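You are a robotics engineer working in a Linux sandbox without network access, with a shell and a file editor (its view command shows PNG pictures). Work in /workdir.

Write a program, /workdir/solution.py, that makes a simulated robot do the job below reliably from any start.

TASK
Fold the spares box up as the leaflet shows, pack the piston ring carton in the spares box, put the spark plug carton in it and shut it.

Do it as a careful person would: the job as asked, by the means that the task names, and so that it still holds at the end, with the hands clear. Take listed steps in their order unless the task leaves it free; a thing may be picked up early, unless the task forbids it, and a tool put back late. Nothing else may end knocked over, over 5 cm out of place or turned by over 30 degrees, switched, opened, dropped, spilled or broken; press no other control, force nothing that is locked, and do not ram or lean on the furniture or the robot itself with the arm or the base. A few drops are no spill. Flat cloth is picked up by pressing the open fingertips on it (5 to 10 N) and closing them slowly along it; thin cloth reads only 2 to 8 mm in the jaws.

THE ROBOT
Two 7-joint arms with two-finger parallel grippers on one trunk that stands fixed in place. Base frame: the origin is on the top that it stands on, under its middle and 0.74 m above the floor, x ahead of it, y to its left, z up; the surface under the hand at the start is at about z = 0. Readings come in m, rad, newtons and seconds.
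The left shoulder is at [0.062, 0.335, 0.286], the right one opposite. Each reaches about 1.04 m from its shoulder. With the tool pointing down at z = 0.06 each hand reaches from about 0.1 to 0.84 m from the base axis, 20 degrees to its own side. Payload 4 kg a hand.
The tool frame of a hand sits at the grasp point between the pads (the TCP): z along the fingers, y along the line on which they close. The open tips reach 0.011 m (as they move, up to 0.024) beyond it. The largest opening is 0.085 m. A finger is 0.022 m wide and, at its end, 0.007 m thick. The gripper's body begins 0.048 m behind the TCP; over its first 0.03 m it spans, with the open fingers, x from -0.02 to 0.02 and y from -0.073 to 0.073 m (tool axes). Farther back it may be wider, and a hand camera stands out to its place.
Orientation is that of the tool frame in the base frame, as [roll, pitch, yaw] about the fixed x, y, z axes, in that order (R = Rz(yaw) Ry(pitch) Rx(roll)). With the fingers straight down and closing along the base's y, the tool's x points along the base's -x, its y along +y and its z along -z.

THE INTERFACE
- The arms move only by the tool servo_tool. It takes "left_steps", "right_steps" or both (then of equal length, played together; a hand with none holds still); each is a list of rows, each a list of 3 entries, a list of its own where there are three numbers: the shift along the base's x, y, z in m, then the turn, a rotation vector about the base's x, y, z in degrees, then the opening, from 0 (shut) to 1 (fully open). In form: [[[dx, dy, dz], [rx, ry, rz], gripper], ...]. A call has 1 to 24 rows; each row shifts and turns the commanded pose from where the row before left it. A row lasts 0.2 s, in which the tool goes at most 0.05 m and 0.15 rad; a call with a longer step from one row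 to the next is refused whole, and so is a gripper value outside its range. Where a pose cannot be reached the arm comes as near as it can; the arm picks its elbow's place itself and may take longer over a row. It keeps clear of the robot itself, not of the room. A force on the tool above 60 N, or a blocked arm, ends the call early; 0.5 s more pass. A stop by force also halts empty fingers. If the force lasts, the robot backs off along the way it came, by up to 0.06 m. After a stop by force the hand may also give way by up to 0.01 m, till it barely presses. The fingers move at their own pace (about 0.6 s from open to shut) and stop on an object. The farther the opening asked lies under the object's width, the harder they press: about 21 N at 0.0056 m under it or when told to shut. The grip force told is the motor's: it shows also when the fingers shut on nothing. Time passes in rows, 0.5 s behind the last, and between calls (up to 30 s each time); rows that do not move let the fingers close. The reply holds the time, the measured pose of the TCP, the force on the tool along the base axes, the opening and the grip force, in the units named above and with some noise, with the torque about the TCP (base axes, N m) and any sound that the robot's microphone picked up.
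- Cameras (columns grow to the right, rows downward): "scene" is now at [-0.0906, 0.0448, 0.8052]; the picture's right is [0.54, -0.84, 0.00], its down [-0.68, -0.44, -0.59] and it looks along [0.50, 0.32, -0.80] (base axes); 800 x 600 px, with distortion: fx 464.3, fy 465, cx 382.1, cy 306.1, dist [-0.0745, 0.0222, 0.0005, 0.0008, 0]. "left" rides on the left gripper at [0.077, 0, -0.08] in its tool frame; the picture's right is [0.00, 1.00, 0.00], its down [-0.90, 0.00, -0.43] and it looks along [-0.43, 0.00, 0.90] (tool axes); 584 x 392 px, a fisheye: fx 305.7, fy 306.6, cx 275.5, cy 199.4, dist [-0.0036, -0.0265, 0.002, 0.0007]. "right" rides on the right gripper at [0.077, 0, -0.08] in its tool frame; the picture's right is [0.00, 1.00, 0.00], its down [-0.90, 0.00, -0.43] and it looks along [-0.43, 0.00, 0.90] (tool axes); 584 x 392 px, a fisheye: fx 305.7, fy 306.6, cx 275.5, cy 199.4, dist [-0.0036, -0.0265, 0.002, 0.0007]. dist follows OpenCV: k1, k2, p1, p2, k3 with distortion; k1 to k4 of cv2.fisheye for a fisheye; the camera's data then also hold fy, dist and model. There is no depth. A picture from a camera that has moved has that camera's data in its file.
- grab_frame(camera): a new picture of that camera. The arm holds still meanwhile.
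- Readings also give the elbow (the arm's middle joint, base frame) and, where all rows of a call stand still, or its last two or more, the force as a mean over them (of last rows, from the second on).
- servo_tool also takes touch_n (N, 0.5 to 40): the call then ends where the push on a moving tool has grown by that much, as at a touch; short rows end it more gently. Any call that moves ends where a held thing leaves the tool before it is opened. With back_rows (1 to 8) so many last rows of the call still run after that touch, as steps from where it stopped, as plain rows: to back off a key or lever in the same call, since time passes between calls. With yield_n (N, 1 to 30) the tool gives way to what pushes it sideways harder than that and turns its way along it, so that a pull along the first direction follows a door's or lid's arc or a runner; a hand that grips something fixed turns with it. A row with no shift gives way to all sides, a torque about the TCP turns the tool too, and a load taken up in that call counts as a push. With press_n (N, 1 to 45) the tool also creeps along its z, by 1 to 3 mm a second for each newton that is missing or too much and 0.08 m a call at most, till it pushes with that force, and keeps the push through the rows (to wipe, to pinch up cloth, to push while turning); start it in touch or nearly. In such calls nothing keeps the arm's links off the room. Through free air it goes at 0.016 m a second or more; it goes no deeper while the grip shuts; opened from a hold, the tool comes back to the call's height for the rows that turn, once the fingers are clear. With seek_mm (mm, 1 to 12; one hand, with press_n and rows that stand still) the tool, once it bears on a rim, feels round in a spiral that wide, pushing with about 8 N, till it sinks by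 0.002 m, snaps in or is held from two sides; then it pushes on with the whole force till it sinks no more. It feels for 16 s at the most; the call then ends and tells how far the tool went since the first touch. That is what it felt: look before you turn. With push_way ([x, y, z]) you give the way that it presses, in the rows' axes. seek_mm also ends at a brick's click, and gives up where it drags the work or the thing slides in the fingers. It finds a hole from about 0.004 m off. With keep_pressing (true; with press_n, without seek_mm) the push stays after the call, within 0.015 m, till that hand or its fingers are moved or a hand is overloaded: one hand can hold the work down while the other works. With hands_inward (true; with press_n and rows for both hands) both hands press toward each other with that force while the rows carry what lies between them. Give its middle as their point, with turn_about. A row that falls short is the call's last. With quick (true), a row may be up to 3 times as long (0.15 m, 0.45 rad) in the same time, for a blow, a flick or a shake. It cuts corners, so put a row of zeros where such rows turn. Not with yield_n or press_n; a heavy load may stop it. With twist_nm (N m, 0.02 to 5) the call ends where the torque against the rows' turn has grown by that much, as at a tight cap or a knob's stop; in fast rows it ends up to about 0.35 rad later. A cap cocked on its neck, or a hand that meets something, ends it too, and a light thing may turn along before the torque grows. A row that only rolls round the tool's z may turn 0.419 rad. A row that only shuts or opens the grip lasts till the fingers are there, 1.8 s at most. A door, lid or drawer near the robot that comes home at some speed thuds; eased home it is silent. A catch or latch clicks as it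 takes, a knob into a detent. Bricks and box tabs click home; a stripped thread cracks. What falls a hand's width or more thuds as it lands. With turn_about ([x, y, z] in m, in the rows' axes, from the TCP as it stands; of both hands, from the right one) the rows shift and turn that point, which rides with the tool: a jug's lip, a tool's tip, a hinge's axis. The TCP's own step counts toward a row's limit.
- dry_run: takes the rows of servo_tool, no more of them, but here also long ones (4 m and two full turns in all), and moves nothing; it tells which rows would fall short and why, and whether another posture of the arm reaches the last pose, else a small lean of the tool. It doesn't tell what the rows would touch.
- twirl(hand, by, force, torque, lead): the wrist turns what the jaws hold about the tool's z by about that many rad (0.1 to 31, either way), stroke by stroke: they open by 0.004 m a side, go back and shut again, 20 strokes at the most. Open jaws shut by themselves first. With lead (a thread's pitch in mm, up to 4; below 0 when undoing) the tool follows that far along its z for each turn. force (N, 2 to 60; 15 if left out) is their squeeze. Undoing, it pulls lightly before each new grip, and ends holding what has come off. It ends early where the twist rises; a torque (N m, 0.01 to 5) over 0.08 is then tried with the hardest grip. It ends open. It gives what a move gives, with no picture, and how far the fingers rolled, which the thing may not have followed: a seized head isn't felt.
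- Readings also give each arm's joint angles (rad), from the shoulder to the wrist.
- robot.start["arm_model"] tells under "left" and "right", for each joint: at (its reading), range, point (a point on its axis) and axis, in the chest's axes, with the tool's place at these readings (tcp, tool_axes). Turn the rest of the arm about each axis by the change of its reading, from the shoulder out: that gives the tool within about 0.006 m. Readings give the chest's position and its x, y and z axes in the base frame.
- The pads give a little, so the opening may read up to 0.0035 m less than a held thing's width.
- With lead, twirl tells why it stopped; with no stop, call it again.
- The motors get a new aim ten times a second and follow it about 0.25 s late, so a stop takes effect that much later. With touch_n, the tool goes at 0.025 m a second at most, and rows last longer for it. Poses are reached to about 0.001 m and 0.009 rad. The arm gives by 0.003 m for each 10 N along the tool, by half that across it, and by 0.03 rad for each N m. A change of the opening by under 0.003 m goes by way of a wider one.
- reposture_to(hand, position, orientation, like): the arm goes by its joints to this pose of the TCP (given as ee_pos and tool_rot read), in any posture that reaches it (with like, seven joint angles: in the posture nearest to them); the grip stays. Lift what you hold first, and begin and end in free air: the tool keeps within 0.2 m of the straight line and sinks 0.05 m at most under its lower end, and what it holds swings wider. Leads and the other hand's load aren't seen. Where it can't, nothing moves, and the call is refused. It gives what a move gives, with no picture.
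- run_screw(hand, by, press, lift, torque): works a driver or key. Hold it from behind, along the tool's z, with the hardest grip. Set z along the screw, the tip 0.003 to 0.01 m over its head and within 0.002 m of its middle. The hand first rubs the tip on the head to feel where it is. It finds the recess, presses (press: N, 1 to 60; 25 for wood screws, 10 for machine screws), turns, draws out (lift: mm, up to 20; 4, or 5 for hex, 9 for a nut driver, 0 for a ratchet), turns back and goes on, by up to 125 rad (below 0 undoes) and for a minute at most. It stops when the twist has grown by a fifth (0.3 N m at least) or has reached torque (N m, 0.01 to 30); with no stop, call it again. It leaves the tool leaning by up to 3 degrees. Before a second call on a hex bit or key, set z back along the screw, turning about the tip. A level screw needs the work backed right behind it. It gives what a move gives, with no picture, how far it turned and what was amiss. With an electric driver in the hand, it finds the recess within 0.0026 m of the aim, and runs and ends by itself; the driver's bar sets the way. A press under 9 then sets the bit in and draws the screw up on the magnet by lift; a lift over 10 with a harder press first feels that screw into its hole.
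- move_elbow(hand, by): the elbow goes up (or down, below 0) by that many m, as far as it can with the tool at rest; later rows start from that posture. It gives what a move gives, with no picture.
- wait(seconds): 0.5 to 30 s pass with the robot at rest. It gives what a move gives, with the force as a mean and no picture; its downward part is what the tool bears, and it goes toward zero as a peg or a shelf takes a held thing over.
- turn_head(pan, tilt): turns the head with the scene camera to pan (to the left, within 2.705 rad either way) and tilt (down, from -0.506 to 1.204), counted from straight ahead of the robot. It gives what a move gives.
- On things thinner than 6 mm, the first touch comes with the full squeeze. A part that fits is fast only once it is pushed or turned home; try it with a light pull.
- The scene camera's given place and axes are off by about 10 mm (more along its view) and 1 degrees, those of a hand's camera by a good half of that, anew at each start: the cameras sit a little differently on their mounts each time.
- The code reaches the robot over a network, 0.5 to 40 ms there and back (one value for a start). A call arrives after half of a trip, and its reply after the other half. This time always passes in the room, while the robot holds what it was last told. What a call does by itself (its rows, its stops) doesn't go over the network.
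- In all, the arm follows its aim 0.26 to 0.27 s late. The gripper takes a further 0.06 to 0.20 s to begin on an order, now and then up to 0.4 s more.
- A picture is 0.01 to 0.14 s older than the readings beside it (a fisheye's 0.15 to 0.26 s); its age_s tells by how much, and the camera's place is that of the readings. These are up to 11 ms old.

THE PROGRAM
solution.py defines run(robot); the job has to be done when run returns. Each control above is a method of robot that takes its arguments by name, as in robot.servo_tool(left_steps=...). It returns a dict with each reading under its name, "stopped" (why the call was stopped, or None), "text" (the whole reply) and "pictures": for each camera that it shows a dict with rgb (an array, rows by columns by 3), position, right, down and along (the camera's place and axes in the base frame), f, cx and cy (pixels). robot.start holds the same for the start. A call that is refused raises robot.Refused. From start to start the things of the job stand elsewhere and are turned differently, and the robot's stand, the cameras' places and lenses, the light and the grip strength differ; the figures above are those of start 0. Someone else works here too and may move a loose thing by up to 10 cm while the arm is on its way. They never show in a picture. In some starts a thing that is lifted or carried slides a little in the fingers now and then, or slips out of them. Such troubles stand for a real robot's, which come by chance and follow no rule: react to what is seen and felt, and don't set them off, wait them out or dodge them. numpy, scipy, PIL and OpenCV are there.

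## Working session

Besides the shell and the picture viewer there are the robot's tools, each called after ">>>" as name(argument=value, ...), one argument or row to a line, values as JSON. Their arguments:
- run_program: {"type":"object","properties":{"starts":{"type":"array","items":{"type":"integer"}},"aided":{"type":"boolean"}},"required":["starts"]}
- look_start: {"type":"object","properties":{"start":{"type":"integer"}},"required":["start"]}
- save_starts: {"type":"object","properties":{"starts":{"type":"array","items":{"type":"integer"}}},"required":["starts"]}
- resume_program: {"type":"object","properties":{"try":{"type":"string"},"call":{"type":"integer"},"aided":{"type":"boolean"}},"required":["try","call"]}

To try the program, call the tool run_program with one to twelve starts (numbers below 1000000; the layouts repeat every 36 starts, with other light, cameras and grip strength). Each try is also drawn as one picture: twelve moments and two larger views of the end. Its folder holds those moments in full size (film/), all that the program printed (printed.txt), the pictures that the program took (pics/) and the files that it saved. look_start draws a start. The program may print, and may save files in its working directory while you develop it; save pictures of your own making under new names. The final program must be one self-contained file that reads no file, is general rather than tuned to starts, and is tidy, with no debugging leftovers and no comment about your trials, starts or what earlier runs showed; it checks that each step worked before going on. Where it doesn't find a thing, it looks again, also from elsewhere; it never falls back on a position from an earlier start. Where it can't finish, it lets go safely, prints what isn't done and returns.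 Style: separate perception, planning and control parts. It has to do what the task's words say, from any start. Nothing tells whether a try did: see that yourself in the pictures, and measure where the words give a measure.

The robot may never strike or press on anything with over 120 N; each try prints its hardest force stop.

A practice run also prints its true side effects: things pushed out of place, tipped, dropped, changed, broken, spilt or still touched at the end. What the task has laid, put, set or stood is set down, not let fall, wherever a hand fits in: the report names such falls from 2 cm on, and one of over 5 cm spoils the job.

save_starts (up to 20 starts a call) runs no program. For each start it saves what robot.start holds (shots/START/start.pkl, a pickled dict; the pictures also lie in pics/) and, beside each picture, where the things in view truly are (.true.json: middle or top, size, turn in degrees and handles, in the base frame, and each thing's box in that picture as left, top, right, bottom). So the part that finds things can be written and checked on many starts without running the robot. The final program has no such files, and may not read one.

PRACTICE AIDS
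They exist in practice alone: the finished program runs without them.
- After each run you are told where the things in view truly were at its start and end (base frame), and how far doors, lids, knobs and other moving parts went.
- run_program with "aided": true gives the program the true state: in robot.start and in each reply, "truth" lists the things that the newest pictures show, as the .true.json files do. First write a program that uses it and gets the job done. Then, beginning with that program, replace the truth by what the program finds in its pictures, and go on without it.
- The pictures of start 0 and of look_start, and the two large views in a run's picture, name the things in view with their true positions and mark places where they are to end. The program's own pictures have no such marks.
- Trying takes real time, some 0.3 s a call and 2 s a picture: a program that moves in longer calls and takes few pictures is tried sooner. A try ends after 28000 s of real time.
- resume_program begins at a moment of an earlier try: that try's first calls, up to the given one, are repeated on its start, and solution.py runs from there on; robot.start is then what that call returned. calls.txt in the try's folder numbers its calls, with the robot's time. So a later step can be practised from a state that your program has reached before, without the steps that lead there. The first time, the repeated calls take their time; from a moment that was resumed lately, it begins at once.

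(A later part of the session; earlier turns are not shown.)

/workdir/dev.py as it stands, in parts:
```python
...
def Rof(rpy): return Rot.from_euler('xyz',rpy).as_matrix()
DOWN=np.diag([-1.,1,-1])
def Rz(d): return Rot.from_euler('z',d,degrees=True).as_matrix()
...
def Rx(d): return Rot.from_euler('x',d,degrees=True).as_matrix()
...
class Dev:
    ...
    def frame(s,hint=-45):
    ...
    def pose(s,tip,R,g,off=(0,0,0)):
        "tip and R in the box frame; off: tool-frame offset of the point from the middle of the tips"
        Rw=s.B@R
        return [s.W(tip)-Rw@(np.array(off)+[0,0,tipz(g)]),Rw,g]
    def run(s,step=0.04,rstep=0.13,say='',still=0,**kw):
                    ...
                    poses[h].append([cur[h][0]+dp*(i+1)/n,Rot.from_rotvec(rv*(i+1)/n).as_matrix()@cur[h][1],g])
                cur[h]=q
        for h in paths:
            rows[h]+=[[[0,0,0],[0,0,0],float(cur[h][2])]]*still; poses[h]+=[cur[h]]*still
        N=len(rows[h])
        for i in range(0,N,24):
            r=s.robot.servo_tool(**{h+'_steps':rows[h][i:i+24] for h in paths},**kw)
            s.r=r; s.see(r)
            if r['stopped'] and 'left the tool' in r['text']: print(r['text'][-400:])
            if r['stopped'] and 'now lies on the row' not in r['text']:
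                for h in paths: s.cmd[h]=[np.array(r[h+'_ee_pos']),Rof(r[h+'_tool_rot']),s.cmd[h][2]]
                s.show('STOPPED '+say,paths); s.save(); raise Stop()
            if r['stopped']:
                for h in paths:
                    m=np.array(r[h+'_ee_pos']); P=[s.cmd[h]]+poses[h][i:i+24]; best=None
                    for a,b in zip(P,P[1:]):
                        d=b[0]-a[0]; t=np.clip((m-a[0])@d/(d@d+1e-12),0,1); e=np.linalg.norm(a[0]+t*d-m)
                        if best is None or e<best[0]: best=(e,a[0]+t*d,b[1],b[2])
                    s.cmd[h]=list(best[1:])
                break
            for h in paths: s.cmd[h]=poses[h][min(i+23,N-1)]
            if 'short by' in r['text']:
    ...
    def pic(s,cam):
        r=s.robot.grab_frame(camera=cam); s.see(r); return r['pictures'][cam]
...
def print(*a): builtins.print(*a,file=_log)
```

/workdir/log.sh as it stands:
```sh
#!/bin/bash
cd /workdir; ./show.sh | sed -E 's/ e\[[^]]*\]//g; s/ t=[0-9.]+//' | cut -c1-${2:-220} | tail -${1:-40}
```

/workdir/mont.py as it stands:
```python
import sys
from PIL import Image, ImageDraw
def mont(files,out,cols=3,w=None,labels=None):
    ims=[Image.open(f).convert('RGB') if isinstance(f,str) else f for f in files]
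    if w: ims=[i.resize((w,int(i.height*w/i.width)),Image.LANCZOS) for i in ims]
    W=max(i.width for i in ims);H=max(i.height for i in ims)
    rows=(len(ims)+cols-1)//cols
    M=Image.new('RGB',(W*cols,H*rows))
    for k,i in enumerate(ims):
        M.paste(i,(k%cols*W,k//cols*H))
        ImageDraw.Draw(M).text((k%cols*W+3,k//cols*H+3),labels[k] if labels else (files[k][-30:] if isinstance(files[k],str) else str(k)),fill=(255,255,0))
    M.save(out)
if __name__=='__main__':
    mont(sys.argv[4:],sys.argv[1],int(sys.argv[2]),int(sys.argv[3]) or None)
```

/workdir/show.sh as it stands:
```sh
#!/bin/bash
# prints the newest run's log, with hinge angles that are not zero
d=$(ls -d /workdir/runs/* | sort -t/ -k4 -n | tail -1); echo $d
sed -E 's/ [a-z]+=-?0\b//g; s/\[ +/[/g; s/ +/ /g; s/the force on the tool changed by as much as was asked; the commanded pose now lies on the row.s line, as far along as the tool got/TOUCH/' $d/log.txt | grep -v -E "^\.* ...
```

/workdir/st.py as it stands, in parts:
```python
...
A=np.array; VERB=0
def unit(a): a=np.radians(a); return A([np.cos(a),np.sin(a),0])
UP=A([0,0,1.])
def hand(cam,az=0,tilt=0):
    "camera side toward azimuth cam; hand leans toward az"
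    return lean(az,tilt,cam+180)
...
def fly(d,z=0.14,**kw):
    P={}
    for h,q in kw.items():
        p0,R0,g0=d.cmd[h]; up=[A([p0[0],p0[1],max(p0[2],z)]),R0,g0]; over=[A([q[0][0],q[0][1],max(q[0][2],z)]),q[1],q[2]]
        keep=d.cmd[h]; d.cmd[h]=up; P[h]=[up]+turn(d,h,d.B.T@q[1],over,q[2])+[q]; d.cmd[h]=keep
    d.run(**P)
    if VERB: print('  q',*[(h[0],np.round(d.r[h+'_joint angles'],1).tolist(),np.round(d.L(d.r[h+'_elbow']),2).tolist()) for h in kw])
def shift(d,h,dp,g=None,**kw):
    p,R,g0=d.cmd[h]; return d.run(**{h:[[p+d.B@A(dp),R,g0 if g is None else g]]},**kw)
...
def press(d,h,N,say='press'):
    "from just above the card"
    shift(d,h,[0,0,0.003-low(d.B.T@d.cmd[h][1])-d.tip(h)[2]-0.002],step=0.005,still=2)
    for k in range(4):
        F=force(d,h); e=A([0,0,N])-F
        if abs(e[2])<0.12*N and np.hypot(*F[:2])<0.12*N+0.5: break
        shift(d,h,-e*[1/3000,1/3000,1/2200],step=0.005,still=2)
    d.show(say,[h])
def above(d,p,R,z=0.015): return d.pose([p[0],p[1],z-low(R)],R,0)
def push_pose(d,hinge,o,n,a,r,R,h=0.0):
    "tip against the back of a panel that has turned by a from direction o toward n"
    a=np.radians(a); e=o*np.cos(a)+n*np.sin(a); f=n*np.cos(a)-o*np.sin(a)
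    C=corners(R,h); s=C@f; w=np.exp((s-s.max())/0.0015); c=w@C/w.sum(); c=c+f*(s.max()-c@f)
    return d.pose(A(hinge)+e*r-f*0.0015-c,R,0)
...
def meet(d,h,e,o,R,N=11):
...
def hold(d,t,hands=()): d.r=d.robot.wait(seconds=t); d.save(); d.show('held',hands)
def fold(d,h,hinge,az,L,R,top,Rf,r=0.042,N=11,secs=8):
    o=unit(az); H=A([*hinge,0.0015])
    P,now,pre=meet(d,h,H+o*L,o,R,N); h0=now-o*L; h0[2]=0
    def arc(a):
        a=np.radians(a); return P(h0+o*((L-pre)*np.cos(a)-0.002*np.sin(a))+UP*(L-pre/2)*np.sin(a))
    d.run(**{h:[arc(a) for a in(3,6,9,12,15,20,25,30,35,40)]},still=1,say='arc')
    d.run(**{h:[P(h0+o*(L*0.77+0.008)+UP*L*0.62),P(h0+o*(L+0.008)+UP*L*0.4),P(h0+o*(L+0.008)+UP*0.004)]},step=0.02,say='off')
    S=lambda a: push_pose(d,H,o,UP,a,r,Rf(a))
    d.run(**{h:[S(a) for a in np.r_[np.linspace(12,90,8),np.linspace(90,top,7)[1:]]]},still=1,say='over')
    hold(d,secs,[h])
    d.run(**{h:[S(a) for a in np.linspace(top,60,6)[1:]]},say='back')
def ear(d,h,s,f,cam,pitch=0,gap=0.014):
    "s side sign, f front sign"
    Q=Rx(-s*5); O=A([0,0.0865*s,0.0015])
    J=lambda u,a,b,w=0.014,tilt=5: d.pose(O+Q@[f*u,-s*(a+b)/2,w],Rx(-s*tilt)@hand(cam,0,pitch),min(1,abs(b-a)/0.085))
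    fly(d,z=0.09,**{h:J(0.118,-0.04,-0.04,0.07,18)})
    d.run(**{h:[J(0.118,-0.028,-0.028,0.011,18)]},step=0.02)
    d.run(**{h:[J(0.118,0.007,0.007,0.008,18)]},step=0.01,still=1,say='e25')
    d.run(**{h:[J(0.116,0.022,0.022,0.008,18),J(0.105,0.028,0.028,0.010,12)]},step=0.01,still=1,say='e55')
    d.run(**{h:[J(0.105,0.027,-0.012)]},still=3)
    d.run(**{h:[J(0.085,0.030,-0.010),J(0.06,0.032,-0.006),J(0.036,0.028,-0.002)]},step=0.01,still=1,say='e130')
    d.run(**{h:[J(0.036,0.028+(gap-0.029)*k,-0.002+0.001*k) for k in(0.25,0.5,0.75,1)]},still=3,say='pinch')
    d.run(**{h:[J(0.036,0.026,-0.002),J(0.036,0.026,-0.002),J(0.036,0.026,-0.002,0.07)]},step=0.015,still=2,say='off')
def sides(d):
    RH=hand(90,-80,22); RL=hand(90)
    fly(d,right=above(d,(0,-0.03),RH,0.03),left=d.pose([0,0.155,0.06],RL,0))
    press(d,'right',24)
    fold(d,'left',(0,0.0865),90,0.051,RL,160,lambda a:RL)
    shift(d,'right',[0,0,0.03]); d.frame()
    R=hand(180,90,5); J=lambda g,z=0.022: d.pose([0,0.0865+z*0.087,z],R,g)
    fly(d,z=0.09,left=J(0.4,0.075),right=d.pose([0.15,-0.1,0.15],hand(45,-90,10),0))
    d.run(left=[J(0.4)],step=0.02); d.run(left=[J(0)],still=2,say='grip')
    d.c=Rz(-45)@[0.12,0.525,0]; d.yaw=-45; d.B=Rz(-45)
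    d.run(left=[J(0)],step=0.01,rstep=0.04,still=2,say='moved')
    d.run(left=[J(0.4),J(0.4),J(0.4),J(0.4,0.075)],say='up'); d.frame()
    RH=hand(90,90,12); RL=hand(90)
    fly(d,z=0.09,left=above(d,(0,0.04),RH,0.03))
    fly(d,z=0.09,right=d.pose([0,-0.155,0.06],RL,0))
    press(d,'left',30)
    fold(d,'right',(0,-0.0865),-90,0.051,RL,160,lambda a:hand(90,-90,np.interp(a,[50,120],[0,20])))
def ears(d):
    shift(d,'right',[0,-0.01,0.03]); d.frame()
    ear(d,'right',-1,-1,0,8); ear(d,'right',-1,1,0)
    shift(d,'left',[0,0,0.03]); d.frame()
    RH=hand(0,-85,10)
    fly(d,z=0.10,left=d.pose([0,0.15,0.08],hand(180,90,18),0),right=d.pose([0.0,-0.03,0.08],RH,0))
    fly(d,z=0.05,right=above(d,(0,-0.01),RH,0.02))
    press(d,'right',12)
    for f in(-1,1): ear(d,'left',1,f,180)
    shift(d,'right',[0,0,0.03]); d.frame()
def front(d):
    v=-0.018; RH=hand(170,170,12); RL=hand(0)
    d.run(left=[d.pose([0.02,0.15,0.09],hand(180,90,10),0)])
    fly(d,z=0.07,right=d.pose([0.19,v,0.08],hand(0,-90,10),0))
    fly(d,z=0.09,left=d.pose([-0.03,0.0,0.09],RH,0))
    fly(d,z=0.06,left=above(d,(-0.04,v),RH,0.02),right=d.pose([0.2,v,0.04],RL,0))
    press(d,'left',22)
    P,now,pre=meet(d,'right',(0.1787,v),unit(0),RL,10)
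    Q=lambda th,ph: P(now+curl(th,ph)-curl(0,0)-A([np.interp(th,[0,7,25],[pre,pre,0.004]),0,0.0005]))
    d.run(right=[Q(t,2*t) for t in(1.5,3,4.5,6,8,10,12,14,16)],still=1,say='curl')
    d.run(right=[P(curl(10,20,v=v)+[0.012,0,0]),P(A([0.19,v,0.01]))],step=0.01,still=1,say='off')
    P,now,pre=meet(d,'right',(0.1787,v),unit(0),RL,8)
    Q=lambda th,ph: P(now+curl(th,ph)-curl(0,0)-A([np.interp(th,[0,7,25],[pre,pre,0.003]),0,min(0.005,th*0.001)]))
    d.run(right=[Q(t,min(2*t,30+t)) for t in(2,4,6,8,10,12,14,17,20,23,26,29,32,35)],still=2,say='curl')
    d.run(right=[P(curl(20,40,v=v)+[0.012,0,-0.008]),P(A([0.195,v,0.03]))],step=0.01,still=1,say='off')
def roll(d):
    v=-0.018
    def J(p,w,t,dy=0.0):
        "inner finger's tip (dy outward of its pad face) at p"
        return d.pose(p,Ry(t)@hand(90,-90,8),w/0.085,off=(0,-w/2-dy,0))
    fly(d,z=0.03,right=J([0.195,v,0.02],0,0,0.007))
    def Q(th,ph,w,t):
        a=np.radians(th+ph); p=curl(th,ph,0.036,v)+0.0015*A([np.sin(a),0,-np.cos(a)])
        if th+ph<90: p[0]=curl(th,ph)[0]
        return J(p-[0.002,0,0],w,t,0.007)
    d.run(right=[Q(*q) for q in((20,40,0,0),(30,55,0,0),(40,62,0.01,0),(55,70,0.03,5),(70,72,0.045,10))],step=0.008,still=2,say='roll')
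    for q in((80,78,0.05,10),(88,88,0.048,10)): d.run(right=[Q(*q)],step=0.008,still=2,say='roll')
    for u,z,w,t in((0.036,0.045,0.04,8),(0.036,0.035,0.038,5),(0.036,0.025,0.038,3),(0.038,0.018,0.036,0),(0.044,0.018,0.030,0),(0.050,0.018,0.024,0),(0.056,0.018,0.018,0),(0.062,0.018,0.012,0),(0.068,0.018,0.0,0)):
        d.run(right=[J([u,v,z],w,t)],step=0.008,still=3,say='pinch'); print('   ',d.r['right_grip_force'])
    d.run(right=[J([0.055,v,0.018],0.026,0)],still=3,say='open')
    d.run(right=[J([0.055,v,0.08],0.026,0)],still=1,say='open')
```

>>> resume_program(
  try="026_start14",
  call=38,
  aided=true,
)

```text
start 14: the program ran to its end; ended at 100 s after 20 calls; force stops 0; side effects: spares box is still touched; spares box left side is still touched; picture: runs/027_start14/film.png
truly, at the start (base frame, m): spares box middle [0.421, 0.282, 0.002], turned 48.0 degrees; piston ring carton middle [0.58, 0.014, 0.009], turned 60.0 degrees; spares box inside top [0.42, 0.283, 0.003], turned 48.0 degrees; spark plug carton middle [0.673, 0.068, 0.011], turned 50.0 degrees; spares box right back ear middle [0.424, 0.43, 0.002], turned to 0.0 degrees (shut 90.0, open 0.0); spares box right side middle [0.496, 0.365, 0.002], turned to -0.0 degrees (shut 90.0, open 0.0); spares box back wall middle [0.349, 0.347, 0.002], turned to -0.0 degrees (shut 90.0, open 0.0); spares box right lid wing middle [0.346, 0.486, 0.002], turned to 0.0 degrees (shut 90.0, open 0.0); spares box right front ear middle [0.569, 0.3, 0.002], turned to -0.0 degrees (shut 90.0, open 0.0); bottle cap middle [0.587, -0.615, 0.194], turned 135.0 degrees; spares box lid middle [0.28, 0.408, 0.002], turned to 0.0 degrees (shut 90.0, open 0.0); spares box front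 wall middle [0.494, 0.217, 0.002], turned to -0.0 degrees (shut 90.0, open 0.0); spares box wall top middle [0.515, 0.197, 0.002], turned to -0.0 degrees (shut 90.0, open 0.0); spares box left back ear middle [0.274, 0.263, 0.002], turned to 0.0 degrees (shut 90.0, open 0.0); spares box left side middle [0.346, 0.198, 0.002], turned to -0.0 degrees (shut 90.0, open 0.0); spares box inner wall middle [0.536, 0.178, 0.002], turned to -0.0 degrees (shut 90.0, open 0.0)
truly, at the end (base frame, m): spares box middle [0.461, 0.291, 0.001], turned 45.0 degrees; piston ring carton middle [0.58, 0.014, 0.009], turned 60.0 degrees; spares box inside top [0.459, 0.292, 0.003], turned 45.0 degrees; spark plug carton middle [0.673, 0.068, 0.011], turned 50.0 degrees; spares box left side middle [0.415, 0.245, 0.015], turned to 149.0 degrees (shut 90.0, open 0.0); spares box right side middle [0.524, 0.354, 0.027], turned to 84.7 degrees (shut 90.0, open 0.0); spares box left back ear middle [0.344, 0.304, 0.028], turned to -33.6 degrees (shut 90.0, open 0.0); spares box left front ear middle [0.475, 0.174, 0.029], turned to -33.7 degrees (shut 90.0, open 0.0); spares box back wall middle [0.392, 0.36, 0.002], turned to 0.5 degrees (shut 90.0, open 0.0); spares box front wall middle [0.529, 0.222, 0.002], turned to 1.0 degrees (shut 90.0, open 0.0); spares box right back ear middle [0.466, 0.429, 0.026], turned to -26.3 degrees (shut 90.0, open 0.0); spares box right front ear middle [0.599, 0.296, 0.026], turned to -26.2 degrees (shut 90.0, open 0.0); spares box wall top middle [0.55, 0.202, 0.003], turned to -0.0 degrees (shut 90.0, open 0.0); spares box inner wall middle [0.57, 0.181, 0.003], turned to -0.0 degrees (shut 90.0, open 0.0); spares box lid middle [0.327, 0.425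, 0.002], turned to -0.6 degrees (shut 90.0, open 0.0); spares box left lid wing middle [0.253, 0.355, 0.002], turned to 0.0 degrees (shut 90.0, open 0.0)
truly, parts that move: spares box right back ear turns from 90 (shut) to 0 (open) degrees: 0 at the start, -52.3 to 0 on the way, -26.3 at the end; spares box right side turns from 90 (shut) to 0 (open) degrees: -0 at the start, -0 to 152.9 on the way, 84.7 at the end; spares box back wall turns from 90 (shut) to 0 (open) degrees: -0 at the start, -0 to 0.5 on the way, 0.5 at the end; spares box right lid wing turns from 90 (shut) to 0 (open) degrees: 0 at the start, 0 to 0 on the way, 0 at the end; spares box right front ear turns from 90 (shut) to 0 (open) degrees: -0 at the start, -52.3 to -0 on the way, -26.2 at the end; spares box lid turns from 90 (shut) to 0 (open) degrees: 0 at the start, -0.6 to 0 on the way, -0.6 at the end; spares box front wall turns from 90 (shut) to 0 (open) degrees: -0 at the start, -0 to 1 on the way, 1 at the end; spares box wall top turns from 90 (shut) to 0 (open) degrees: -0 at the start, -0 to -0 on the way, -0 at the end
```

```bash
cd /workdir; ./log.sh 90 | sed -E 's/ (lbe|rbe)=-?[0-9]+//g' | grep -v -E "^(e25|e55|e130)"
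```

```text
/workdir/runs/027_start14
resumed from /workdir/runs/026_start14/state.pkl
a12 l:tip[-1. 41.6 4.3] F[-1.8 -0.3 28.4] w0 r:tip[-2.5 -145.9 7.5] F[-0.1 -12.7 2.4] w0 box[-0. 2. 1.] y0 t0 | ls=13 rfe=-26 rs=85 
a23 l:tip[-1. 41.8 4.3] F[-1.3 0.1 28. ] w0 r:tip[-2.5 -143.3 15.3] F[-0.4 -11.7 3.5] w0 box[-0. 2. 1.] y0 t0 | ls=22 rfe=-26 rs=85 
a34 l:tip[-0.9 41.9 4.3] F[-0.8 0.1 27.5] w0 r:tip[-2.4 -139.2 24. ] F[-1.3 -12.7 3.1] w0 box[-0. 2. 1.] y0 t0 | ls=33 rfe=-26 rs=85 
a45 l:tip[-1. 42. 4.3] F[-0.9 0.2 27.2] w0 r:tip[-2.4 -133.4 31.7] F[-0.8 -11.7 6.5] w0 box[-0. 2. 1.] y0 t0 | ls=44 rfe=-26 rs=85 
a56 l:tip[-0.9 42. 4.3] F[-1.4 -0. 26.8] w0 r:tip[-1.9 -123.8 35.3] F[0.7 -5.2 2. ] w0 box[-0. 2. 1.] y0 t0 | ls=57 rfe=-26 rs=85 
a67 l:tip[-0.9 42. 4.3] F[-1. -0. 27.7] w0 r:tip[-1.6 -115.9 38.3] F[-0.9 -3.6 -0.5] w0 box[-0. 2. 2.] y0 t0 | ls=67 rfe=-26 rs=85 
a78 l:tip[-0.9 42. 4.3] F[-1.1 0.3 28.3] w0 r:tip[-1.3 -108.2 39.8] F[-0.8 -2.6 -0.4] w0 box[-0. 2. 2.] y0 t0 | ls=76 rfe=-26 rs=85 
a90 l:tip[-0.9 42. 4.3] F[-0.8 0.4 27.6] w0 r:tip[-1.1 -99.4 40.4] F[-0.6 -3.3 -0.8] w0 box[-0. 2. 2.] y0 t0 | ls=86 rfe=-26 rs=85 
a101 l:tip[-0.9 42. 4.3] F[-1.6 0.1 28.1] w0 r:tip[-1.1 -90.6 40. ] F[-0.6 -4.5 -0.3] w0 box[-0. 2. 2.] y0 t0 | ls=98 rfe=-26 rs=85 
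a113 l:tip[-0.9 42. 4.3] F[-0.6 0.4 28. ] w0 r:tip[-0.7 -81.9 37.6] F[-1.6 -2.7 0.1] w0 box[-0. 2. 2.] y0 t0 | ls=110 rfe=-26 rs=85 
a125 l:tip[-0.8 42.1 4.3] F[-0.6 0.6 28.4] w0 r:tip[-0.5 -74.1 34.2] F[1.1 -2.3 1.8] w0 box[-0. 2. 1.] y0 t0 | ls=122 rfe=-26 rs=85 
a136 l:tip[-0.8 42.1 4.3] F[-1.5 1.9 29. ] w0 r:tip[-0.5 -66.7 29.2] F[0.3 -1.3 1.7] w0 box[-0. 2. 1.] y0 t0 | ls=134 rfe=-26 rs=85 
a148 l:tip[-0.8 42.1 4.3] F[-1.5 1.2 28.1] w0 r:tip[-0.6 -62.7 25. ] F[1.6 -6.1 7.1] w0 box[-0. 2. 1.] y0 t0 | lfe=-12 ls=141 rfe=-26 rs=85 
a160 l:tip[-0.8 43.9 4.2] F[-0.9 2.1 26.5] w0 r:tip[-1.9 -53.2 22.1] F[1.3 -13.8 9.8] w0 box[-0. 6. 1.] y0 t0 | fw=1 lfe=-33 ls=149 ll=-1 rfe=-26 rs=85 
[0.113, 0.777, 0.29, 1.777, -0.456, 0.813, -0.328] [1.232, 0.934, 0.325, 1.367, -0.318, 0.555, -0.045] [-0.083 -0.0601 0.5847] [0.0111 -0.4112 0.5363]
```

```bash
cd /workdir; ls runs/027_start14/pics; python3 mont.py v/a.png 2 800 $(ls runs/027_start14/pics/*left.png | tail -1) runs/027_start14/film/11*.png
```

```text
063_left.json
063_left.png
065_left.json
065_left.png
067_left.json
067_left.png
069_left.json
069_left.png
071_left.json
071_left.png
074_left.json
074_left.png
```

View /workdir/v/a.png

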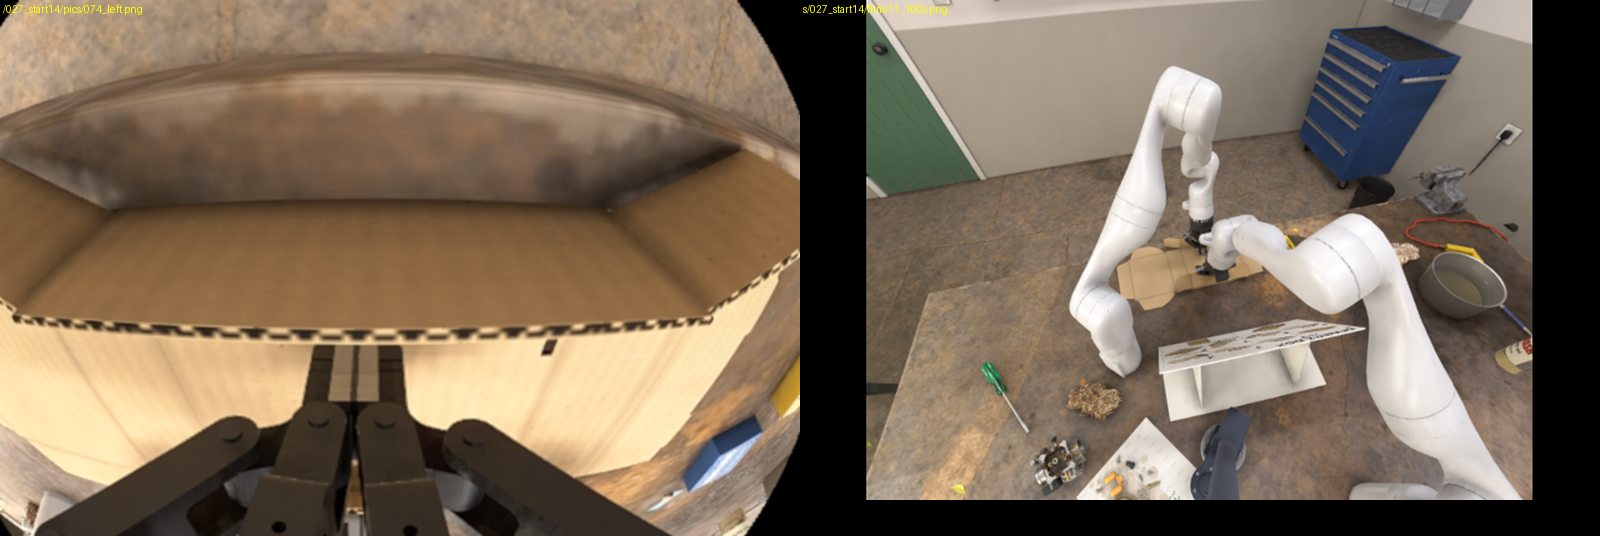

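```bash
cd /workdir; python3 - <<'E'
s=open('st.py').read()
i=s.index("def fold("); j=s.index("def ear(")
s=s[:i]+'''def fold(d,h,hinge,az,L,R,top,Rf,N=11,secs=8,sink=0.0):
    o=unit(az); H=A([*hinge,0.0015]); r=L-0.009
    P,now,pre=meet(d,h,H+o*L,o,R,N); h0=now-o*L; h0[2]=0
    def arc(a):
        a=np.radians(a); return P(h0+o*((L-pre)*np.cos(a)-0.002*np.sin(a))+UP*(L-pre/2)*np.sin(a))
    d.run(**{h:[arc(a) for a in(3,6,9,12,15,20,25,30,35,40)]},still=1,say='arc')
    d.run(**{h:[P(h0+o*(L*0.77+0.008)+UP*L*0.62),P(h0+o*(L+0.008)+UP*L*0.4),P(h0+o*(L+0.008)+UP*0.003)]},step=0.02,say='off')
    def S(a):
        if a>65: return push_pose(d,H,o,UP,a,r,Rf(a))
        b=np.radians(a); return P(h0+o*(L*np.cos(b)-0.003)+UP*(0.0015+L*np.sin(b)-np.interp(a,[10,60],[0.007,0.009])))
    d.run(**{h:[S(a) for a in(10,15,22,30,40,50,60,75,90)]},still=1,say='up')
    d.run(**{h:[S(a) for a in np.linspace(90,top,7)[1:]]},still=1,say='over')
    if sink: shift(d,h,-UP*sink,step=0.002,still=1,say='sunk')
    hold(d,secs,[h])
    d.run(**{h:[S(a) for a in np.linspace(top,70,6)]},say='back')
'''+s[j:]
s=s.replace("RL,160,lambda a:RL)","RL,147,lambda a:RL,sink=0.004)")
s=s.replace("RL,160,lambda a:hand(90,-90,np.interp(a,[50,120],[0,20])))","RL,147,lambda a:hand(90,-90,np.interp(a,[60,130],[0,25])),sink=0.004)")
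s=s.replace("R=hand(180,90,5); J=lambda g,z=0.022: d.pose([0,0.0865+z*0.087,z],R,g)","R=hand(180,90,0); J=lambda g,z=0.022: d.pose([0,0.0865,z],R,g)")
s=s.replace("J(0.118,-0.04,-0.04,0.07,18)","J(0.118,-0.05,-0.05,0.07,18)").replace("J(0.118,-0.028,-0.028,0.011,18)","J(0.118,-0.042,-0.042,0.011,18)")
s=s.replace("Q=Rx(-s*5); O=","Q=Rx(-s*2); O=").replace("w=0.014,tilt=5:","w=0.014,tilt=2:")
open('st.py','w').write(s)
E
cat > solution.py <<'E'
import sys; sys.path.insert(0,'/workdir')
from st import *
def run(robot):
    d=Dev(robot); d.frame()
    fly(d,left=d.pose([-0.05,0.16,0.15],hand(90),0))
    p,R,g=d.cmd['right']; fly(d,right=[p+[0,0,0.06],Rz(-90)@DOWN,0])
    fly(d,right=d.pose([0.35,-0.15,0.3],hand(90),0))
    fly(d,right=d.pose([0.25,-0.05,0.2],hand(90,-90,20),0))
    sides(d); ears(d); front(d); roll(d)
    d.pic('right')
E
```

```text
(no output)
```

>>> run_program(
  starts=[14],
  aided=true,
)

```text
start 14: the program crashed; ended at 236 s after 114 calls; force stops 0; side effects: spares box is still touched; spares box front is still touched; spares box inner is still touched; picture: runs/028_start14/film.png
truly, at the start (base frame, m): spares box middle [0.421, 0.282, 0.002], turned 48.0 degrees; piston ring carton middle [0.58, 0.014, 0.009], turned 60.0 degrees; spares box inside top [0.42, 0.283, 0.003], turned 48.0 degrees; spark plug carton middle [0.673, 0.068, 0.011], turned 50.0 degrees; spares box right back ear middle [0.424, 0.43, 0.002], turned to 0.0 degrees (shut 90.0, open 0.0); spares box right side middle [0.496, 0.365, 0.002], turned to -0.0 degrees (shut 90.0, open 0.0); spares box back wall middle [0.349, 0.347, 0.002], turned to -0.0 degrees (shut 90.0, open 0.0); spares box right lid wing middle [0.346, 0.486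, 0.002], turned to 0.0 degrees (shut 90.0, open 0.0); spares box right front ear middle [0.569, 0.3, 0.002], turned to -0.0 degrees (shut 90.0, open 0.0); bottle cap middle [0.587, -0.615, 0.194], turned 135.0 degrees; spares box lid middle [0.28, 0.408, 0.002], turned to 0.0 degrees (shut 90.0, open 0.0); spares box front wall middle [0.494, 0.217, 0.002], turned to -0.0 degrees (shut 90.0, open 0.0); spares box wall top middle [0.515, 0.197, 0.002], turned to -0.0 degrees (shut 90.0, open 0.0); spares box left back ear middle [0.274, 0.263, 0.002], turned to 0.0 degrees (shut 90.0, open 0.0); spares box left side middle [0.346, 0.198, 0.002], turned to -0.0 degrees (shut 90.0, open 0.0); spares box inner wall middle [0.536, 0.178, 0.002], turned to -0.0 degrees (shut 90.0, open 0.0)
truly, at the end (base frame, m): spares box middle [0.456, 0.288, 0.002], turned 44.0 degrees; piston ring carton middle [0.58, 0.014, 0.009], turned 60.0 degrees; spares box inside top [0.455, 0.289, 0.003], turned 44.0 degrees; spark plug carton middle [0.673, 0.068, 0.011], turned 50.0 degrees; spares box inner wall middle [0.491, 0.253, 0.033], turned to 43.4 degrees (shut 90.0, open 0.0); spares box wall top middle [0.505, 0.239, 0.052], turned to 97.2 degrees (shut 90.0, open 0.0); spares box front wall middle [0.507, 0.237, 0.027], turned to 88.4 degrees (shut 90.0, open 0.0); spares box left front ear middle [0.464, 0.199, 0.027], turned to 89.8 degrees (shut 90.0, open 0.0); spares box left back ear middle [0.366, 0.297, 0.027], turned to 86.9 degrees (shut 90.0, open 0.0); spares box back wall middle [0.388, 0.358, 0.002], turned to 0.1 degrees (shut 90.0, open 0.0); spares box right back ear middle [0.449, 0.378, 0.027], turned to 87.8 degrees (shut 90.0, open 0.0); spares box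 right front ear middle [0.545, 0.28, 0.027], turned to 89.7 degrees (shut 90.0, open 0.0); spares box left side middle [0.395, 0.228, 0.027], turned to 90.2 degrees (shut 90.0, open 0.0); spares box right side middle [0.518, 0.349, 0.027], turned to 90.2 degrees (shut 90.0, open 0.0); spares box lid middle [0.324, 0.423, 0.002], turned to -0.1 degrees (shut 90.0, open 0.0); spares box left lid wing middle [0.249, 0.355, 0.002], turned to 0.1 degrees (shut 90.0, open 0.0)
truly, parts that move: spares box right back ear turns from 90 (shut) to 0 (open) degrees: 0 at the start, -27.8 to 166 on the way, 87.8 at the end; spares box right side turns from 90 (shut) to 0 (open) degrees: -0 at the start, -0 to 146.2 on the way, 90.2 at the end; spares box back wall turns from 90 (shut) to 0 (open) degrees: -0 at the start, -0.1 to 0.2 on the way, 0.1 at the end; spares box right lid wing turns from 90 (shut) to 0 (open) degrees: 0 at the start, 0 to 0 on the way, 0 at the end; spares box right front ear turns from 90 (shut) to 0 (open) degrees: -0 at the start, -27.9 to 165.9 on the way, 89.7 at the end; spares box lid turns from 90 (shut) to 0 (open) degrees: 0 at the start, -0.1 to 0.1 on the way, -0.1 at the end; spares box front wall turns from 90 (shut) to 0 (open) degrees: -0 at the start, -0 to 88.4 on the way, 88.4 at the end; spares box wall top turns from 90 (shut) to 0 (open) degrees: -0 at the start, -0 to 97.6 on the way, 97.2 at the end
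Traceback (most recent call last):
  File "solution.py", line 9, in run
    sides(d); ears(d); front(d); roll(d)
                                 ~~~~^^^
  File "/workdir/st.py", line 146, in roll
    d.run(right=[J([u,v,z],w,t)],step=0.008,still=3,say='pinch'); print('   ',d.r['right_grip_force'])
    ~~~~~^^^^^^^^^^^^^^^^^^^^^^^^^^^^^^^^^^^^^^^^^^^^^^^^^^^^^^^
  File "/workdir/dev.py", line 76, in run
    s.show('STOPPED '+say,paths); s.save(); raise Stop()
                                            ^^^^^^^^^^^^
dev.Stop
```

```bash
cd /workdir; ./log.sh 90 | sed -E 's/ y0 t0//; s/ w0//' | grep -v -E "^(e130)"
```

```text
/workdir/runs/028_start14
press r:tip[-0.7 -28.2 6.6] F[0.5 -1.9 21.4] box[-0. 0. 2.] | 
met l:tip[-0.8 149.1 0.1] F[0.6 11.7 0.3] box[-0. 0. 2.] | 
arc l:tip[-1.1 138.3 31.8] F[-1.3 10.8 3.4] box[-0. 0. 2.] | rs=38 
off l:tip[-1.5 158.8 2.6] F[1. -0.2 0. ] box[-0. 0. 2.] | rs=14 
up l:tip[-0.9 101.4 43.1] F[-1.2 2.2 1.3] box[-0. 0. 2.] | rs=88 
over l:tip[-0.1 67.1 28.8] F[-1.4 5. 8.3] box[-0. 0. 2.] | rbe=-9 rfe=-10 rs=140 
sunk l:tip[-0.1 65.4 26.4] F[-1.8 3.5 13.8] box[-0. 0. 1.] | rbe=-20 rfe=-20 rs=144 
held l:tip[-0.3 64.6 25.1] F[-1.2 1.9 10.5] box[-0. 0. 2.] | rbe=-28 rfe=-28 rs=146 
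back l:tip[-0.1 114.2 39.5] F[-0.4 -0.5 -0.6] box[-0. 0. 2.] | rbe=-12 rfe=-12 rs=86 
grip l:tip[0.1 88. 21.1] F[0.1 0.1 0.4] w3 box[-0. 1. 2.] | rbe=-12 rfe=-12 rs=90 
moved l:tip[-0. 88. 21.3] F[-0.2 0.1 0.4] w3 box[0. 1. 2.] | rbe=-12 rfe=-12 rs=90 
up l:tip[0.6 87.2 75.2] F[0.1 -0.7 -0.6] w34 box[-0. 2. 2.] | rbe=-12 rfe=-12 rs=86 
press l:tip[0.7 40. 4.4] F[-0.4 -1.3 28.2] box[-0. 0. 2.] | rbe=-12 rfe=-12 rs=86 
met r:tip[-1. -148.3 -0.1] F[0.7 -11.6 7. ] box[-0. 0. 2.] | rbe=-12 rfe=-12 rs=86 
arc r:tip[-1.8 -137.7 30.4] F[0.4 -13.9 5. ] box[0. 1. 1.] | ls=36 rbe=-12 rfe=-12 rs=86 
off r:tip[-1.5 -156.5 3.4] F[-0.2 0.4 0.4] box[0. 1. 1.] | ls=13 rbe=-12 rfe=-12 rs=86 
up r:tip[-0.3 -101.1 40.8] F[-1.1 -2.8 -1.6] box[0. 1. 2.] | ls=85 rbe=-12 rfe=-12 rs=86 
over r:tip[-0.5 -63.4 24.7] F[0.8 -7.9 4.8] box[0. 1. 1.] | lbe=-10 lfe=-10 ls=140 rbe=-12 rfe=-12 rs=86 
sunk r:tip[-0.3 -62.1 23.2] F[1.6 -6.8 7.3] box[0. 1. 1.] | lbe=-18 lfe=-18 ls=143 rbe=-12 rfe=-12 rs=86 
held r:tip[-0.5 -61.2 22.5] F[1.1 -6.1 5.9] box[-0. 2. 1.] | lbe=-22 lfe=-22 ls=144 rbe=-12 rfe=-12 rs=86 
back r:tip[-1.1 -113.7 38.3] F[-0.1 -0.1 0.5] box[-0. 2. 2.] | lbe=-9 lfe=-9 ls=85 rbe=-12 rfe=-12 rs=86 
e25 r:tip[-118.7 -81.4 8.7] F[0.2 -0.9 -0.4] box[-0. 0. 2.] | lbe=21 lfe=-9 ls=87 rbe=-12 rfe=-12 rs=86 
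e55 r:tip[-106.6 -59.4 12.7] F[-0.5 0.1 1.3] box[-0. 0. 1.] | lbe=53 lfe=-9 ls=90 rbe=-12 rfe=-12 rs=86 
pinch r:tip[-36.8 -82.3 15.3] F[0. -0.1 0.2] w14 box[-0. 0. 2.] | lbe=166 lfe=-9 ls=86 rbe=-12 rfe=-12 rs=86 
off r:tip[-37.1 -77.8 72. ] F[0.1 -0.1 0.1] w28 box[-0. 0. 2.] | lbe=87 lfe=-9 ls=86 rbe=-12 rfe=-12 rs=86 
e25 r:tip[117.8 -80.8 9.3] F[1. -0.3 0.3] box[-0. 0. 2.] | lbe=87 lfe=22 ls=88 rbe=-12 rfe=-12 rs=86 
e55 r:tip[104.7 -60.2 12.3] F[0.8 -0.1 -0.3] box[-0. 0. 1.] | lbe=87 lfe=54 ls=87 rbe=-12 rfe=-12 rs=86 
pinch r:tip[35.6 -81.7 14.6] F[0.5 -0.7 -0. ] w13 box[-0. 0. 2.] | lbe=87 lfe=167 ls=89 rbe=-12 rfe=-12 rs=86 
off r:tip[35.2 -77.2 72.4] F[-0.1 -0. 0.5] w28 box[-0. 0. 2.] | lbe=87 lfe=89 ls=86 rbe=-12 rfe=-12 rs=86 
press r:tip[-1.1 -10.5 2.9] F[0.3 0.3 10.4] box[-0. -0. 2.] | lbe=87 lfe=89 ls=86 rbe=-12 rfe=-12 rs=86 
e25 l:tip[-118. 81. 8.6] F[-0.7 1.1 -0.2] box[-0. -0. 2.] | lbe=87 lfe=89 ls=86 rbe=21 rfe=-12 rs=88 
e55 l:tip[-104.7 60.8 12.4] F[0.3 1.4 -0.7] box[-0. -0. 2.] | lbe=87 lfe=89 ls=86 rbe=53 rfe=-12 rs=87 
pinch l:tip[-35.6 82.4 15.9] F[0.5 -0.5 0.4] w14 box[-0. -0. 2.] | lbe=87 lfe=89 ls=86 rbe=166 rfe=-12 rs=87 
off l:tip[-35.2 78.5 71.7] F[-0.2 -0.1 0.2] w28 box[-0. -0. 2.] | lbe=87 lfe=89 ls=86 rbe=88 rfe=-12 rs=87 
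e25 l:tip[118.4 80.5 9.9] F[-0.4 1.7 -0.1] box[-0. -0. 2.] | lbe=87 lfe=89 ls=86 rbe=88 rfe=21 rs=88 
e55 l:tip[105.9 60.4 12.1] F[0.7 0.8 -0.4] box[-0. -0. 2.] | lbe=87 lfe=89 ls=86 rbe=88 rfe=52 rs=88 
pinch l:tip[36.8 81.6 15.5] F[-0.3 0. -0.9] w14 box[-0. -0. 2.] | lbe=87 lfe=89 ls=86 rbe=88 rfe=166 rs=87 
off l:tip[36.6 76.8 71.7] F[-0.2 -0. 0.2] w28 box[-0. -0. 2.] | lbe=87 lfe=89 ls=86 rbe=88 rfe=88 rs=86 
press l:tip[-39. -17.8 4.7] F[-1.8 -2. 22.8] box[0. 0. 1.] | lbe=87 lfe=89 ls=86 rbe=88 rfe=88 rs=86 
met r:tip[189.1 -17.9 0.1] F[8.5 0.5 3.4] box[0. 0. 1.] | lbe=87 lfe=89 ls=86 rbe=88 rfe=88 rs=86 
curl r:tip[169.3 -18.9 53.9] F[5.2 0.5 2. ] box[0. 0. 1.] | fw=13 iw=14 lbe=87 lfe=89 ls=86 rbe=88 rfe=88 rs=86 wt=23 
off r:tip[200.5 -18.9 9. ] F[0.3 -0.3 -0.2] box[0. 0. 1.] | lbe=87 lfe=89 ls=86 rbe=88 rfe=88 rs=86 wt=6 
met r:tip[188.5 -18.3 -0. ] F[6.8 1.4 1.5] box[0. 0. 1.] | lbe=87 lfe=89 ls=86 rbe=88 rfe=88 rs=86 wt=6 
curl r:tip[115.8 -19.4 78.2] F[2.3 -1.2 1.8] box[0. 0. 1.] | fw=34 iw=14 lbe=87 lfe=89 ls=86 rbe=88 rfe=88 rs=86 wt=56 
off r:tip[206. -18.2 29.5] F[0.2 0.6 -0.2] box[0. 0. 1.] | fw=13 iw=1 lbe=87 lfe=89 ls=86 rbe=88 rfe=88 rs=86 wt=26 
roll r:tip[87.7 -18.5 75.6] F[1.2 0. 2.4] w45 box[0. 0. 1.] | fw=67 iw=10 lbe=87 lfe=89 ls=86 rbe=88 rfe=88 rs=86 wt=62 
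roll r:tip[73.7 -18.6 68.5] F[0.7 1.7 3. ] w50 box[0. 0. 1.] | fw=78 iw=10 lbe=87 lfe=89 ls=86 rbe=88 rfe=88 rs=86 wt=66 
roll r:tip[61.1 -18.5 57.7] F[-0.3 0.5 3.1] w48 box[0. 0. 1.] | fw=86 iw=10 lbe=87 lfe=92 ls=86 rbe=88 rfe=92 rs=86 wt=75 
pinch r:tip[55.7 -18.6 43.1] F[0.3 0.3 3. ] w40 box[0. 0. 1.] | fw=88 iw=11 lbe=87 lfe=90 ls=90 rbe=88 rfe=90 rs=90 wt=96 
 0.7
pinch r:tip[54.3 -18.1 35.7] F[0.4 -0.8 5. ] w39 box[0. 0. 1.] | fw=88 iw=22 lbe=87 lfe=90 ls=90 rbe=88 rfe=90 rs=90 wt=98 
 2.2
pinch r:tip[53.2 -18.5 24.5] F[-1. -0.1 3.4] w40 box[0. 0. 1.] | fw=88 iw=35 lbe=87 lfe=90 ls=90 rbe=88 rfe=90 rs=90 wt=97 
 4.6
 [1.089, 1.114, 0.421, 0.909, -0.424, 1.051, 0.061]
right_elbow: [0.2412, 0.0038, 0.4711]
right joints allow a turn about the tool's z of: [3.316, -3.491]
chest position: [0.0001, 0.0002, 0.286]
chest axes: [[1.0, 0.0, 0.0001], [0.0, 1.0, 0.0], [-0.0001, 0.0, 1.0]]
head pan, tilt: [0.534, 0.909]
stopped in row 3 (right hand): the held thing left the tool; the commanded pose is now the measured one
STOPPED pinch r:tip[54.9 -18.6 20.6] F[1.2 0.8 4.4] w37 box[-1. -1. 2.] y-1 t0 | fw=88 iw=43 lbe=87 lfe=90 ls=90 rbe=88 rfe=90 rs=90 wt=97 stopped in row 3 (right hand): the held thing left the tool; the commanded pose i
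```

```bash
cd /workdir
python3 - <<'E'
s=open('dev.py').read()
s=s.replace("""            if r['stopped'] and 'left the tool' in r['text']: print(r['text'][-400:])
""","""            if r['stopped'] and 'left the tool' in r['text']:
                import re
                k=int(re.search(r'stopped in row (\\d+)',r['text']).group(1)); print('left the tool, row',k)
                for h in paths: s.cmd[h]=[np.array(r[h+'_ee_pos']),Rof(r[h+'_tool_rot']),poses[h][i+k-1][2]]
                return s.run(step=step,rstep=rstep,say=say,**{h:poses[h][i+k-1:] for h in paths},**kw)
""")
open('dev.py','w').write(s)
E
grep -n "" runs/028_start14/calls.txt | tail -12
cat > solution.py <<'E'
import sys; sys.path.insert(0,'/workdir')
from st import *
def run(robot):
    d=Dev(robot); d.frame()
    roll(d)
    d.pic('right')
E
```

```text
103:103 210.1 s servo_tool
104:104 211.2 s servo_tool
105:105 215.0 s servo_tool
106:106 218.2 s servo_tool
107:107 222.3 s servo_tool
108:108 226.9 s servo_tool
109:109 228.3 s servo_tool
110:110 229.8 s servo_tool
111:111 231.4 s servo_tool
112:112 233.0 s servo_tool
113:113 234.6 s servo_tool
114:114 235.6 s servo_tool
```

```bash
cd /workdir; python3 - <<'E'
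s=open('st.py').read()
i=s.index("    d.run(right=[J([0.055,v,0.018],0.026,0)],still=3,say='open')")
s=s[:i]+'''    shift(d,'left',[0,0,0.03])
    d.c=Rz(-45)@[0.21,0.525,0]
    d.run(right=[J([0.068,v,0.018],0,0)],step=0.015,still=2,say='moved')
    d.run(right=[J([0.058,v,0.018],0.020,0)],still=3,say='open')
    d.run(right=[J([0.058,v,0.08],0.020,0)],still=1,say='open'); d.frame()
def wings(d):
    RH=hand(90,-80,20); RL=hand(90); u=-0.2
    fly(d,z=0.09,left=d.pose([u,0.14,0.06],RL,0))
    fly(d,z=0.09,right=above(d,(u,-0.03),RH,0.03))
    press(d,'right',26)
    fold(d,'left',(u,0.082),90,0.0435,RL,142,lambda a:RL)
    shift(d,'right',[0,0,0.03]); d.frame()
    RH=hand(90,90,12)
    fly(d,z=0.05,right=d.pose([u,-0.14,0.05],hand(90,-90,10),0))
    fly(d,z=0.08,left=above(d,(u,0.035),RH,0.03))
    press(d,'left',30)
    fold(d,'right',(u,-0.082),-90,0.0435,RL,144,lambda a:hand(90,-90,np.interp(a,[60,130],[0,25])))
    shift(d,'left',[0,0,0.03]); d.frame()
    RL=hand(180)
    fly(d,z=0.08,left=d.pose([-0.315,0,0.05],RL,0))
    fly(d,z=0.08,right=above(d,(-0.16,0),hand(0,-30,18),0.03))
    press(d,'right',28)
    fold(d,'left',(-0.2557,0),180,0.0433,RL,158,lambda a:RL)
    shift(d,'right',[0,0,0.07]); d.frame()
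'''
open('st.py','w').write(s)
E
cat > solution.py <<'E'
import sys; sys.path.insert(0,'/workdir')
from st import *
def run(robot):
    d=Dev(robot)
    roll(d); wings(d)
    d.pic('right')
E
```

```text
(no output)
```

>>> resume_program(
  try="028_start14",
  call=106,
  aided=true,
)

```text
start 14: the program crashed; ended at 290 s after 34 calls; force stops 0; side effects: spares box front is still touched; spares box inner is still touched; picture: runs/029_start14/film.png
truly, at the start (base frame, m): spares box middle [0.421, 0.282, 0.002], turned 48.0 degrees; piston ring carton middle [0.58, 0.014, 0.009], turned 60.0 degrees; spares box inside top [0.42, 0.283, 0.003], turned 48.0 degrees; spark plug carton middle [0.673, 0.068, 0.011], turned 50.0 degrees; spares box right back ear middle [0.424, 0.43, 0.002], turned to 0.0 degrees (shut 90.0, open 0.0); spares box right side middle [0.496, 0.365, 0.002], turned to -0.0 degrees (shut 90.0, open 0.0); spares box back wall middle [0.349, 0.347, 0.002], turned to -0.0 degrees (shut 90.0, open 0.0); spares box right lid wing middle [0.346, 0.486, 0.002], turned to 0.0 degrees (shut 90.0, open 0.0); spares box right front ear middle [0.569, 0.3, 0.002], turned to -0.0 degrees (shut 90.0, open 0.0); bottle cap middle [0.587, -0.615, 0.194], turned 135.0 degrees; spares box lid middle [0.28, 0.408, 0.002], turned to 0.0 degrees (shut 90.0, open 0.0); spares box front wall middle [0.494, 0.217, 0.002], turned to -0.0 degrees (shut 90.0, open 0.0); spares box wall top middle [0.515, 0.197, 0.002], turned to -0.0 degrees (shut 90.0, open 0.0); spares box left back ear middle [0.274, 0.263, 0.002], turned to 0.0 degrees (shut 90.0, open 0.0); spares box left side middle [0.346, 0.198, 0.002], turned to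 -0.0 degrees (shut 90.0, open 0.0); spares box inner wall middle [0.536, 0.178, 0.002], turned to -0.0 degrees (shut 90.0, open 0.0)
truly, at the end (base frame, m): spares box middle [0.226, 0.426, 0.012], turned 45.0 degrees; piston ring carton middle [0.58, 0.014, 0.009], turned 60.0 degrees; spares box inside top [0.225, 0.428, 0.013], turned 45.0 degrees; spark plug carton middle [0.673, 0.068, 0.011], turned 50.0 degrees; spares box wall top middle [0.275, 0.383, 0.068], turned to 70.6 degrees (shut 90.0, open 0.0); spares box inner wall middle [0.271, 0.384, 0.044], turned to 103.9 degrees (shut 90.0, open 0.0); spares box front wall middle [0.277, 0.378, 0.042], turned to 89.5 degrees (shut 90.0, open 0.0); spares box left front ear middle [0.234, 0.34, 0.046], turned to 89.6 degrees (shut 90.0, open 0.0); spares box right front ear middle [0.315, 0.42, 0.037], turned to 89.6 degrees (shut 90.0, open 0.0); spares box left side middle [0.165, 0.367, 0.043], turned to 88.8 degrees (shut 90.0, open 0.0); spares box right side middle [0.287, 0.489, 0.032], turned to 91.0 degrees (shut 90.0, open 0.0); spares box left back ear middle [0.129, 0.441, 0.037], turned to 70.1 degrees (shut 90.0, open 0.0); spares box right back ear middle [0.218, 0.518, 0.029], turned to 87.5 degrees (shut 90.0, open 0.0); spares box back wall middle [0.157, 0.495, 0.007], turned to 3.2 degrees (shut 90.0, open 0.0); spares box lid middle [0.093, 0.56, 0.009], turned to 1.3 degrees (shut 90.0, open 0.0); spares box left lid wing middle [0.019, 0.491, 0.016], turned to 1.4 degrees (shut 90.0, open 0.0)
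truly, parts that move: spares box right back ear turns from 90 (shut) to 0 (open) degrees: 0 at the start, -27.8 to 166 on the way, 87.5 at the end; spares box right side turns from 90 (shut) to 0 (open) degrees: -0 at the start, -0 to 146.2 on the way, 91 at the end; spares box back wall turns from 90 (shut) to 0 (open) degrees: -0 at the start, -0.1 to 3.2 on the way, 3.2 at the end; spares box right lid wing turns from 90 (shut) to 0 (open) degrees: 0 at the start, 0 to 0.1 on the way, 0.1 at the end; spares box right front ear turns from 90 (shut) to 0 (open) degrees: -0 at the start, -27.9 to 165.9 on the way, 89.6 at the end; spares box lid turns from 90 (shut) to 0 (open) degrees: 0 at the start, -0.1 to 1.9 on the way, 1.3 at the end; spares box front wall turns from 90 (shut) to 0 (open) degrees: -0 at the start, -0 to 89.5 on the way, 89.5 at the end; spares box wall top turns from 90 (shut) to 0 (open) degrees: -0 at the start, -0 to 97.6 on the way, 70.6 at the end
Traceback (most recent call last):
  File "solution.py", line 5, in run
    roll(d); wings(d)
             ~~~~~^^^
  File "/workdir/st.py", line 160, in wings
    fly(d,z=0.05,right=d.pose([u,-0.14,0.05],hand(90,-90,10),0))
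    ~~~^^^^^^^^^^^^^^^^^^^^^^^^^^^^^^^^^^^^^^^^^^^^^^^^^^^^^^^^^
  File "/workdir/st.py", line 25, in fly
    d.run(**P)
    ~~~~~^^^^^
  File "/workdir/dev.py", line 91, in run
    s.show('SHORT '+say,paths); print(r['left_joint angles'],r['right_joint angles']); raise Stop()
                                                                                       ^^^^^^^^^^^^
dev.Stop
```

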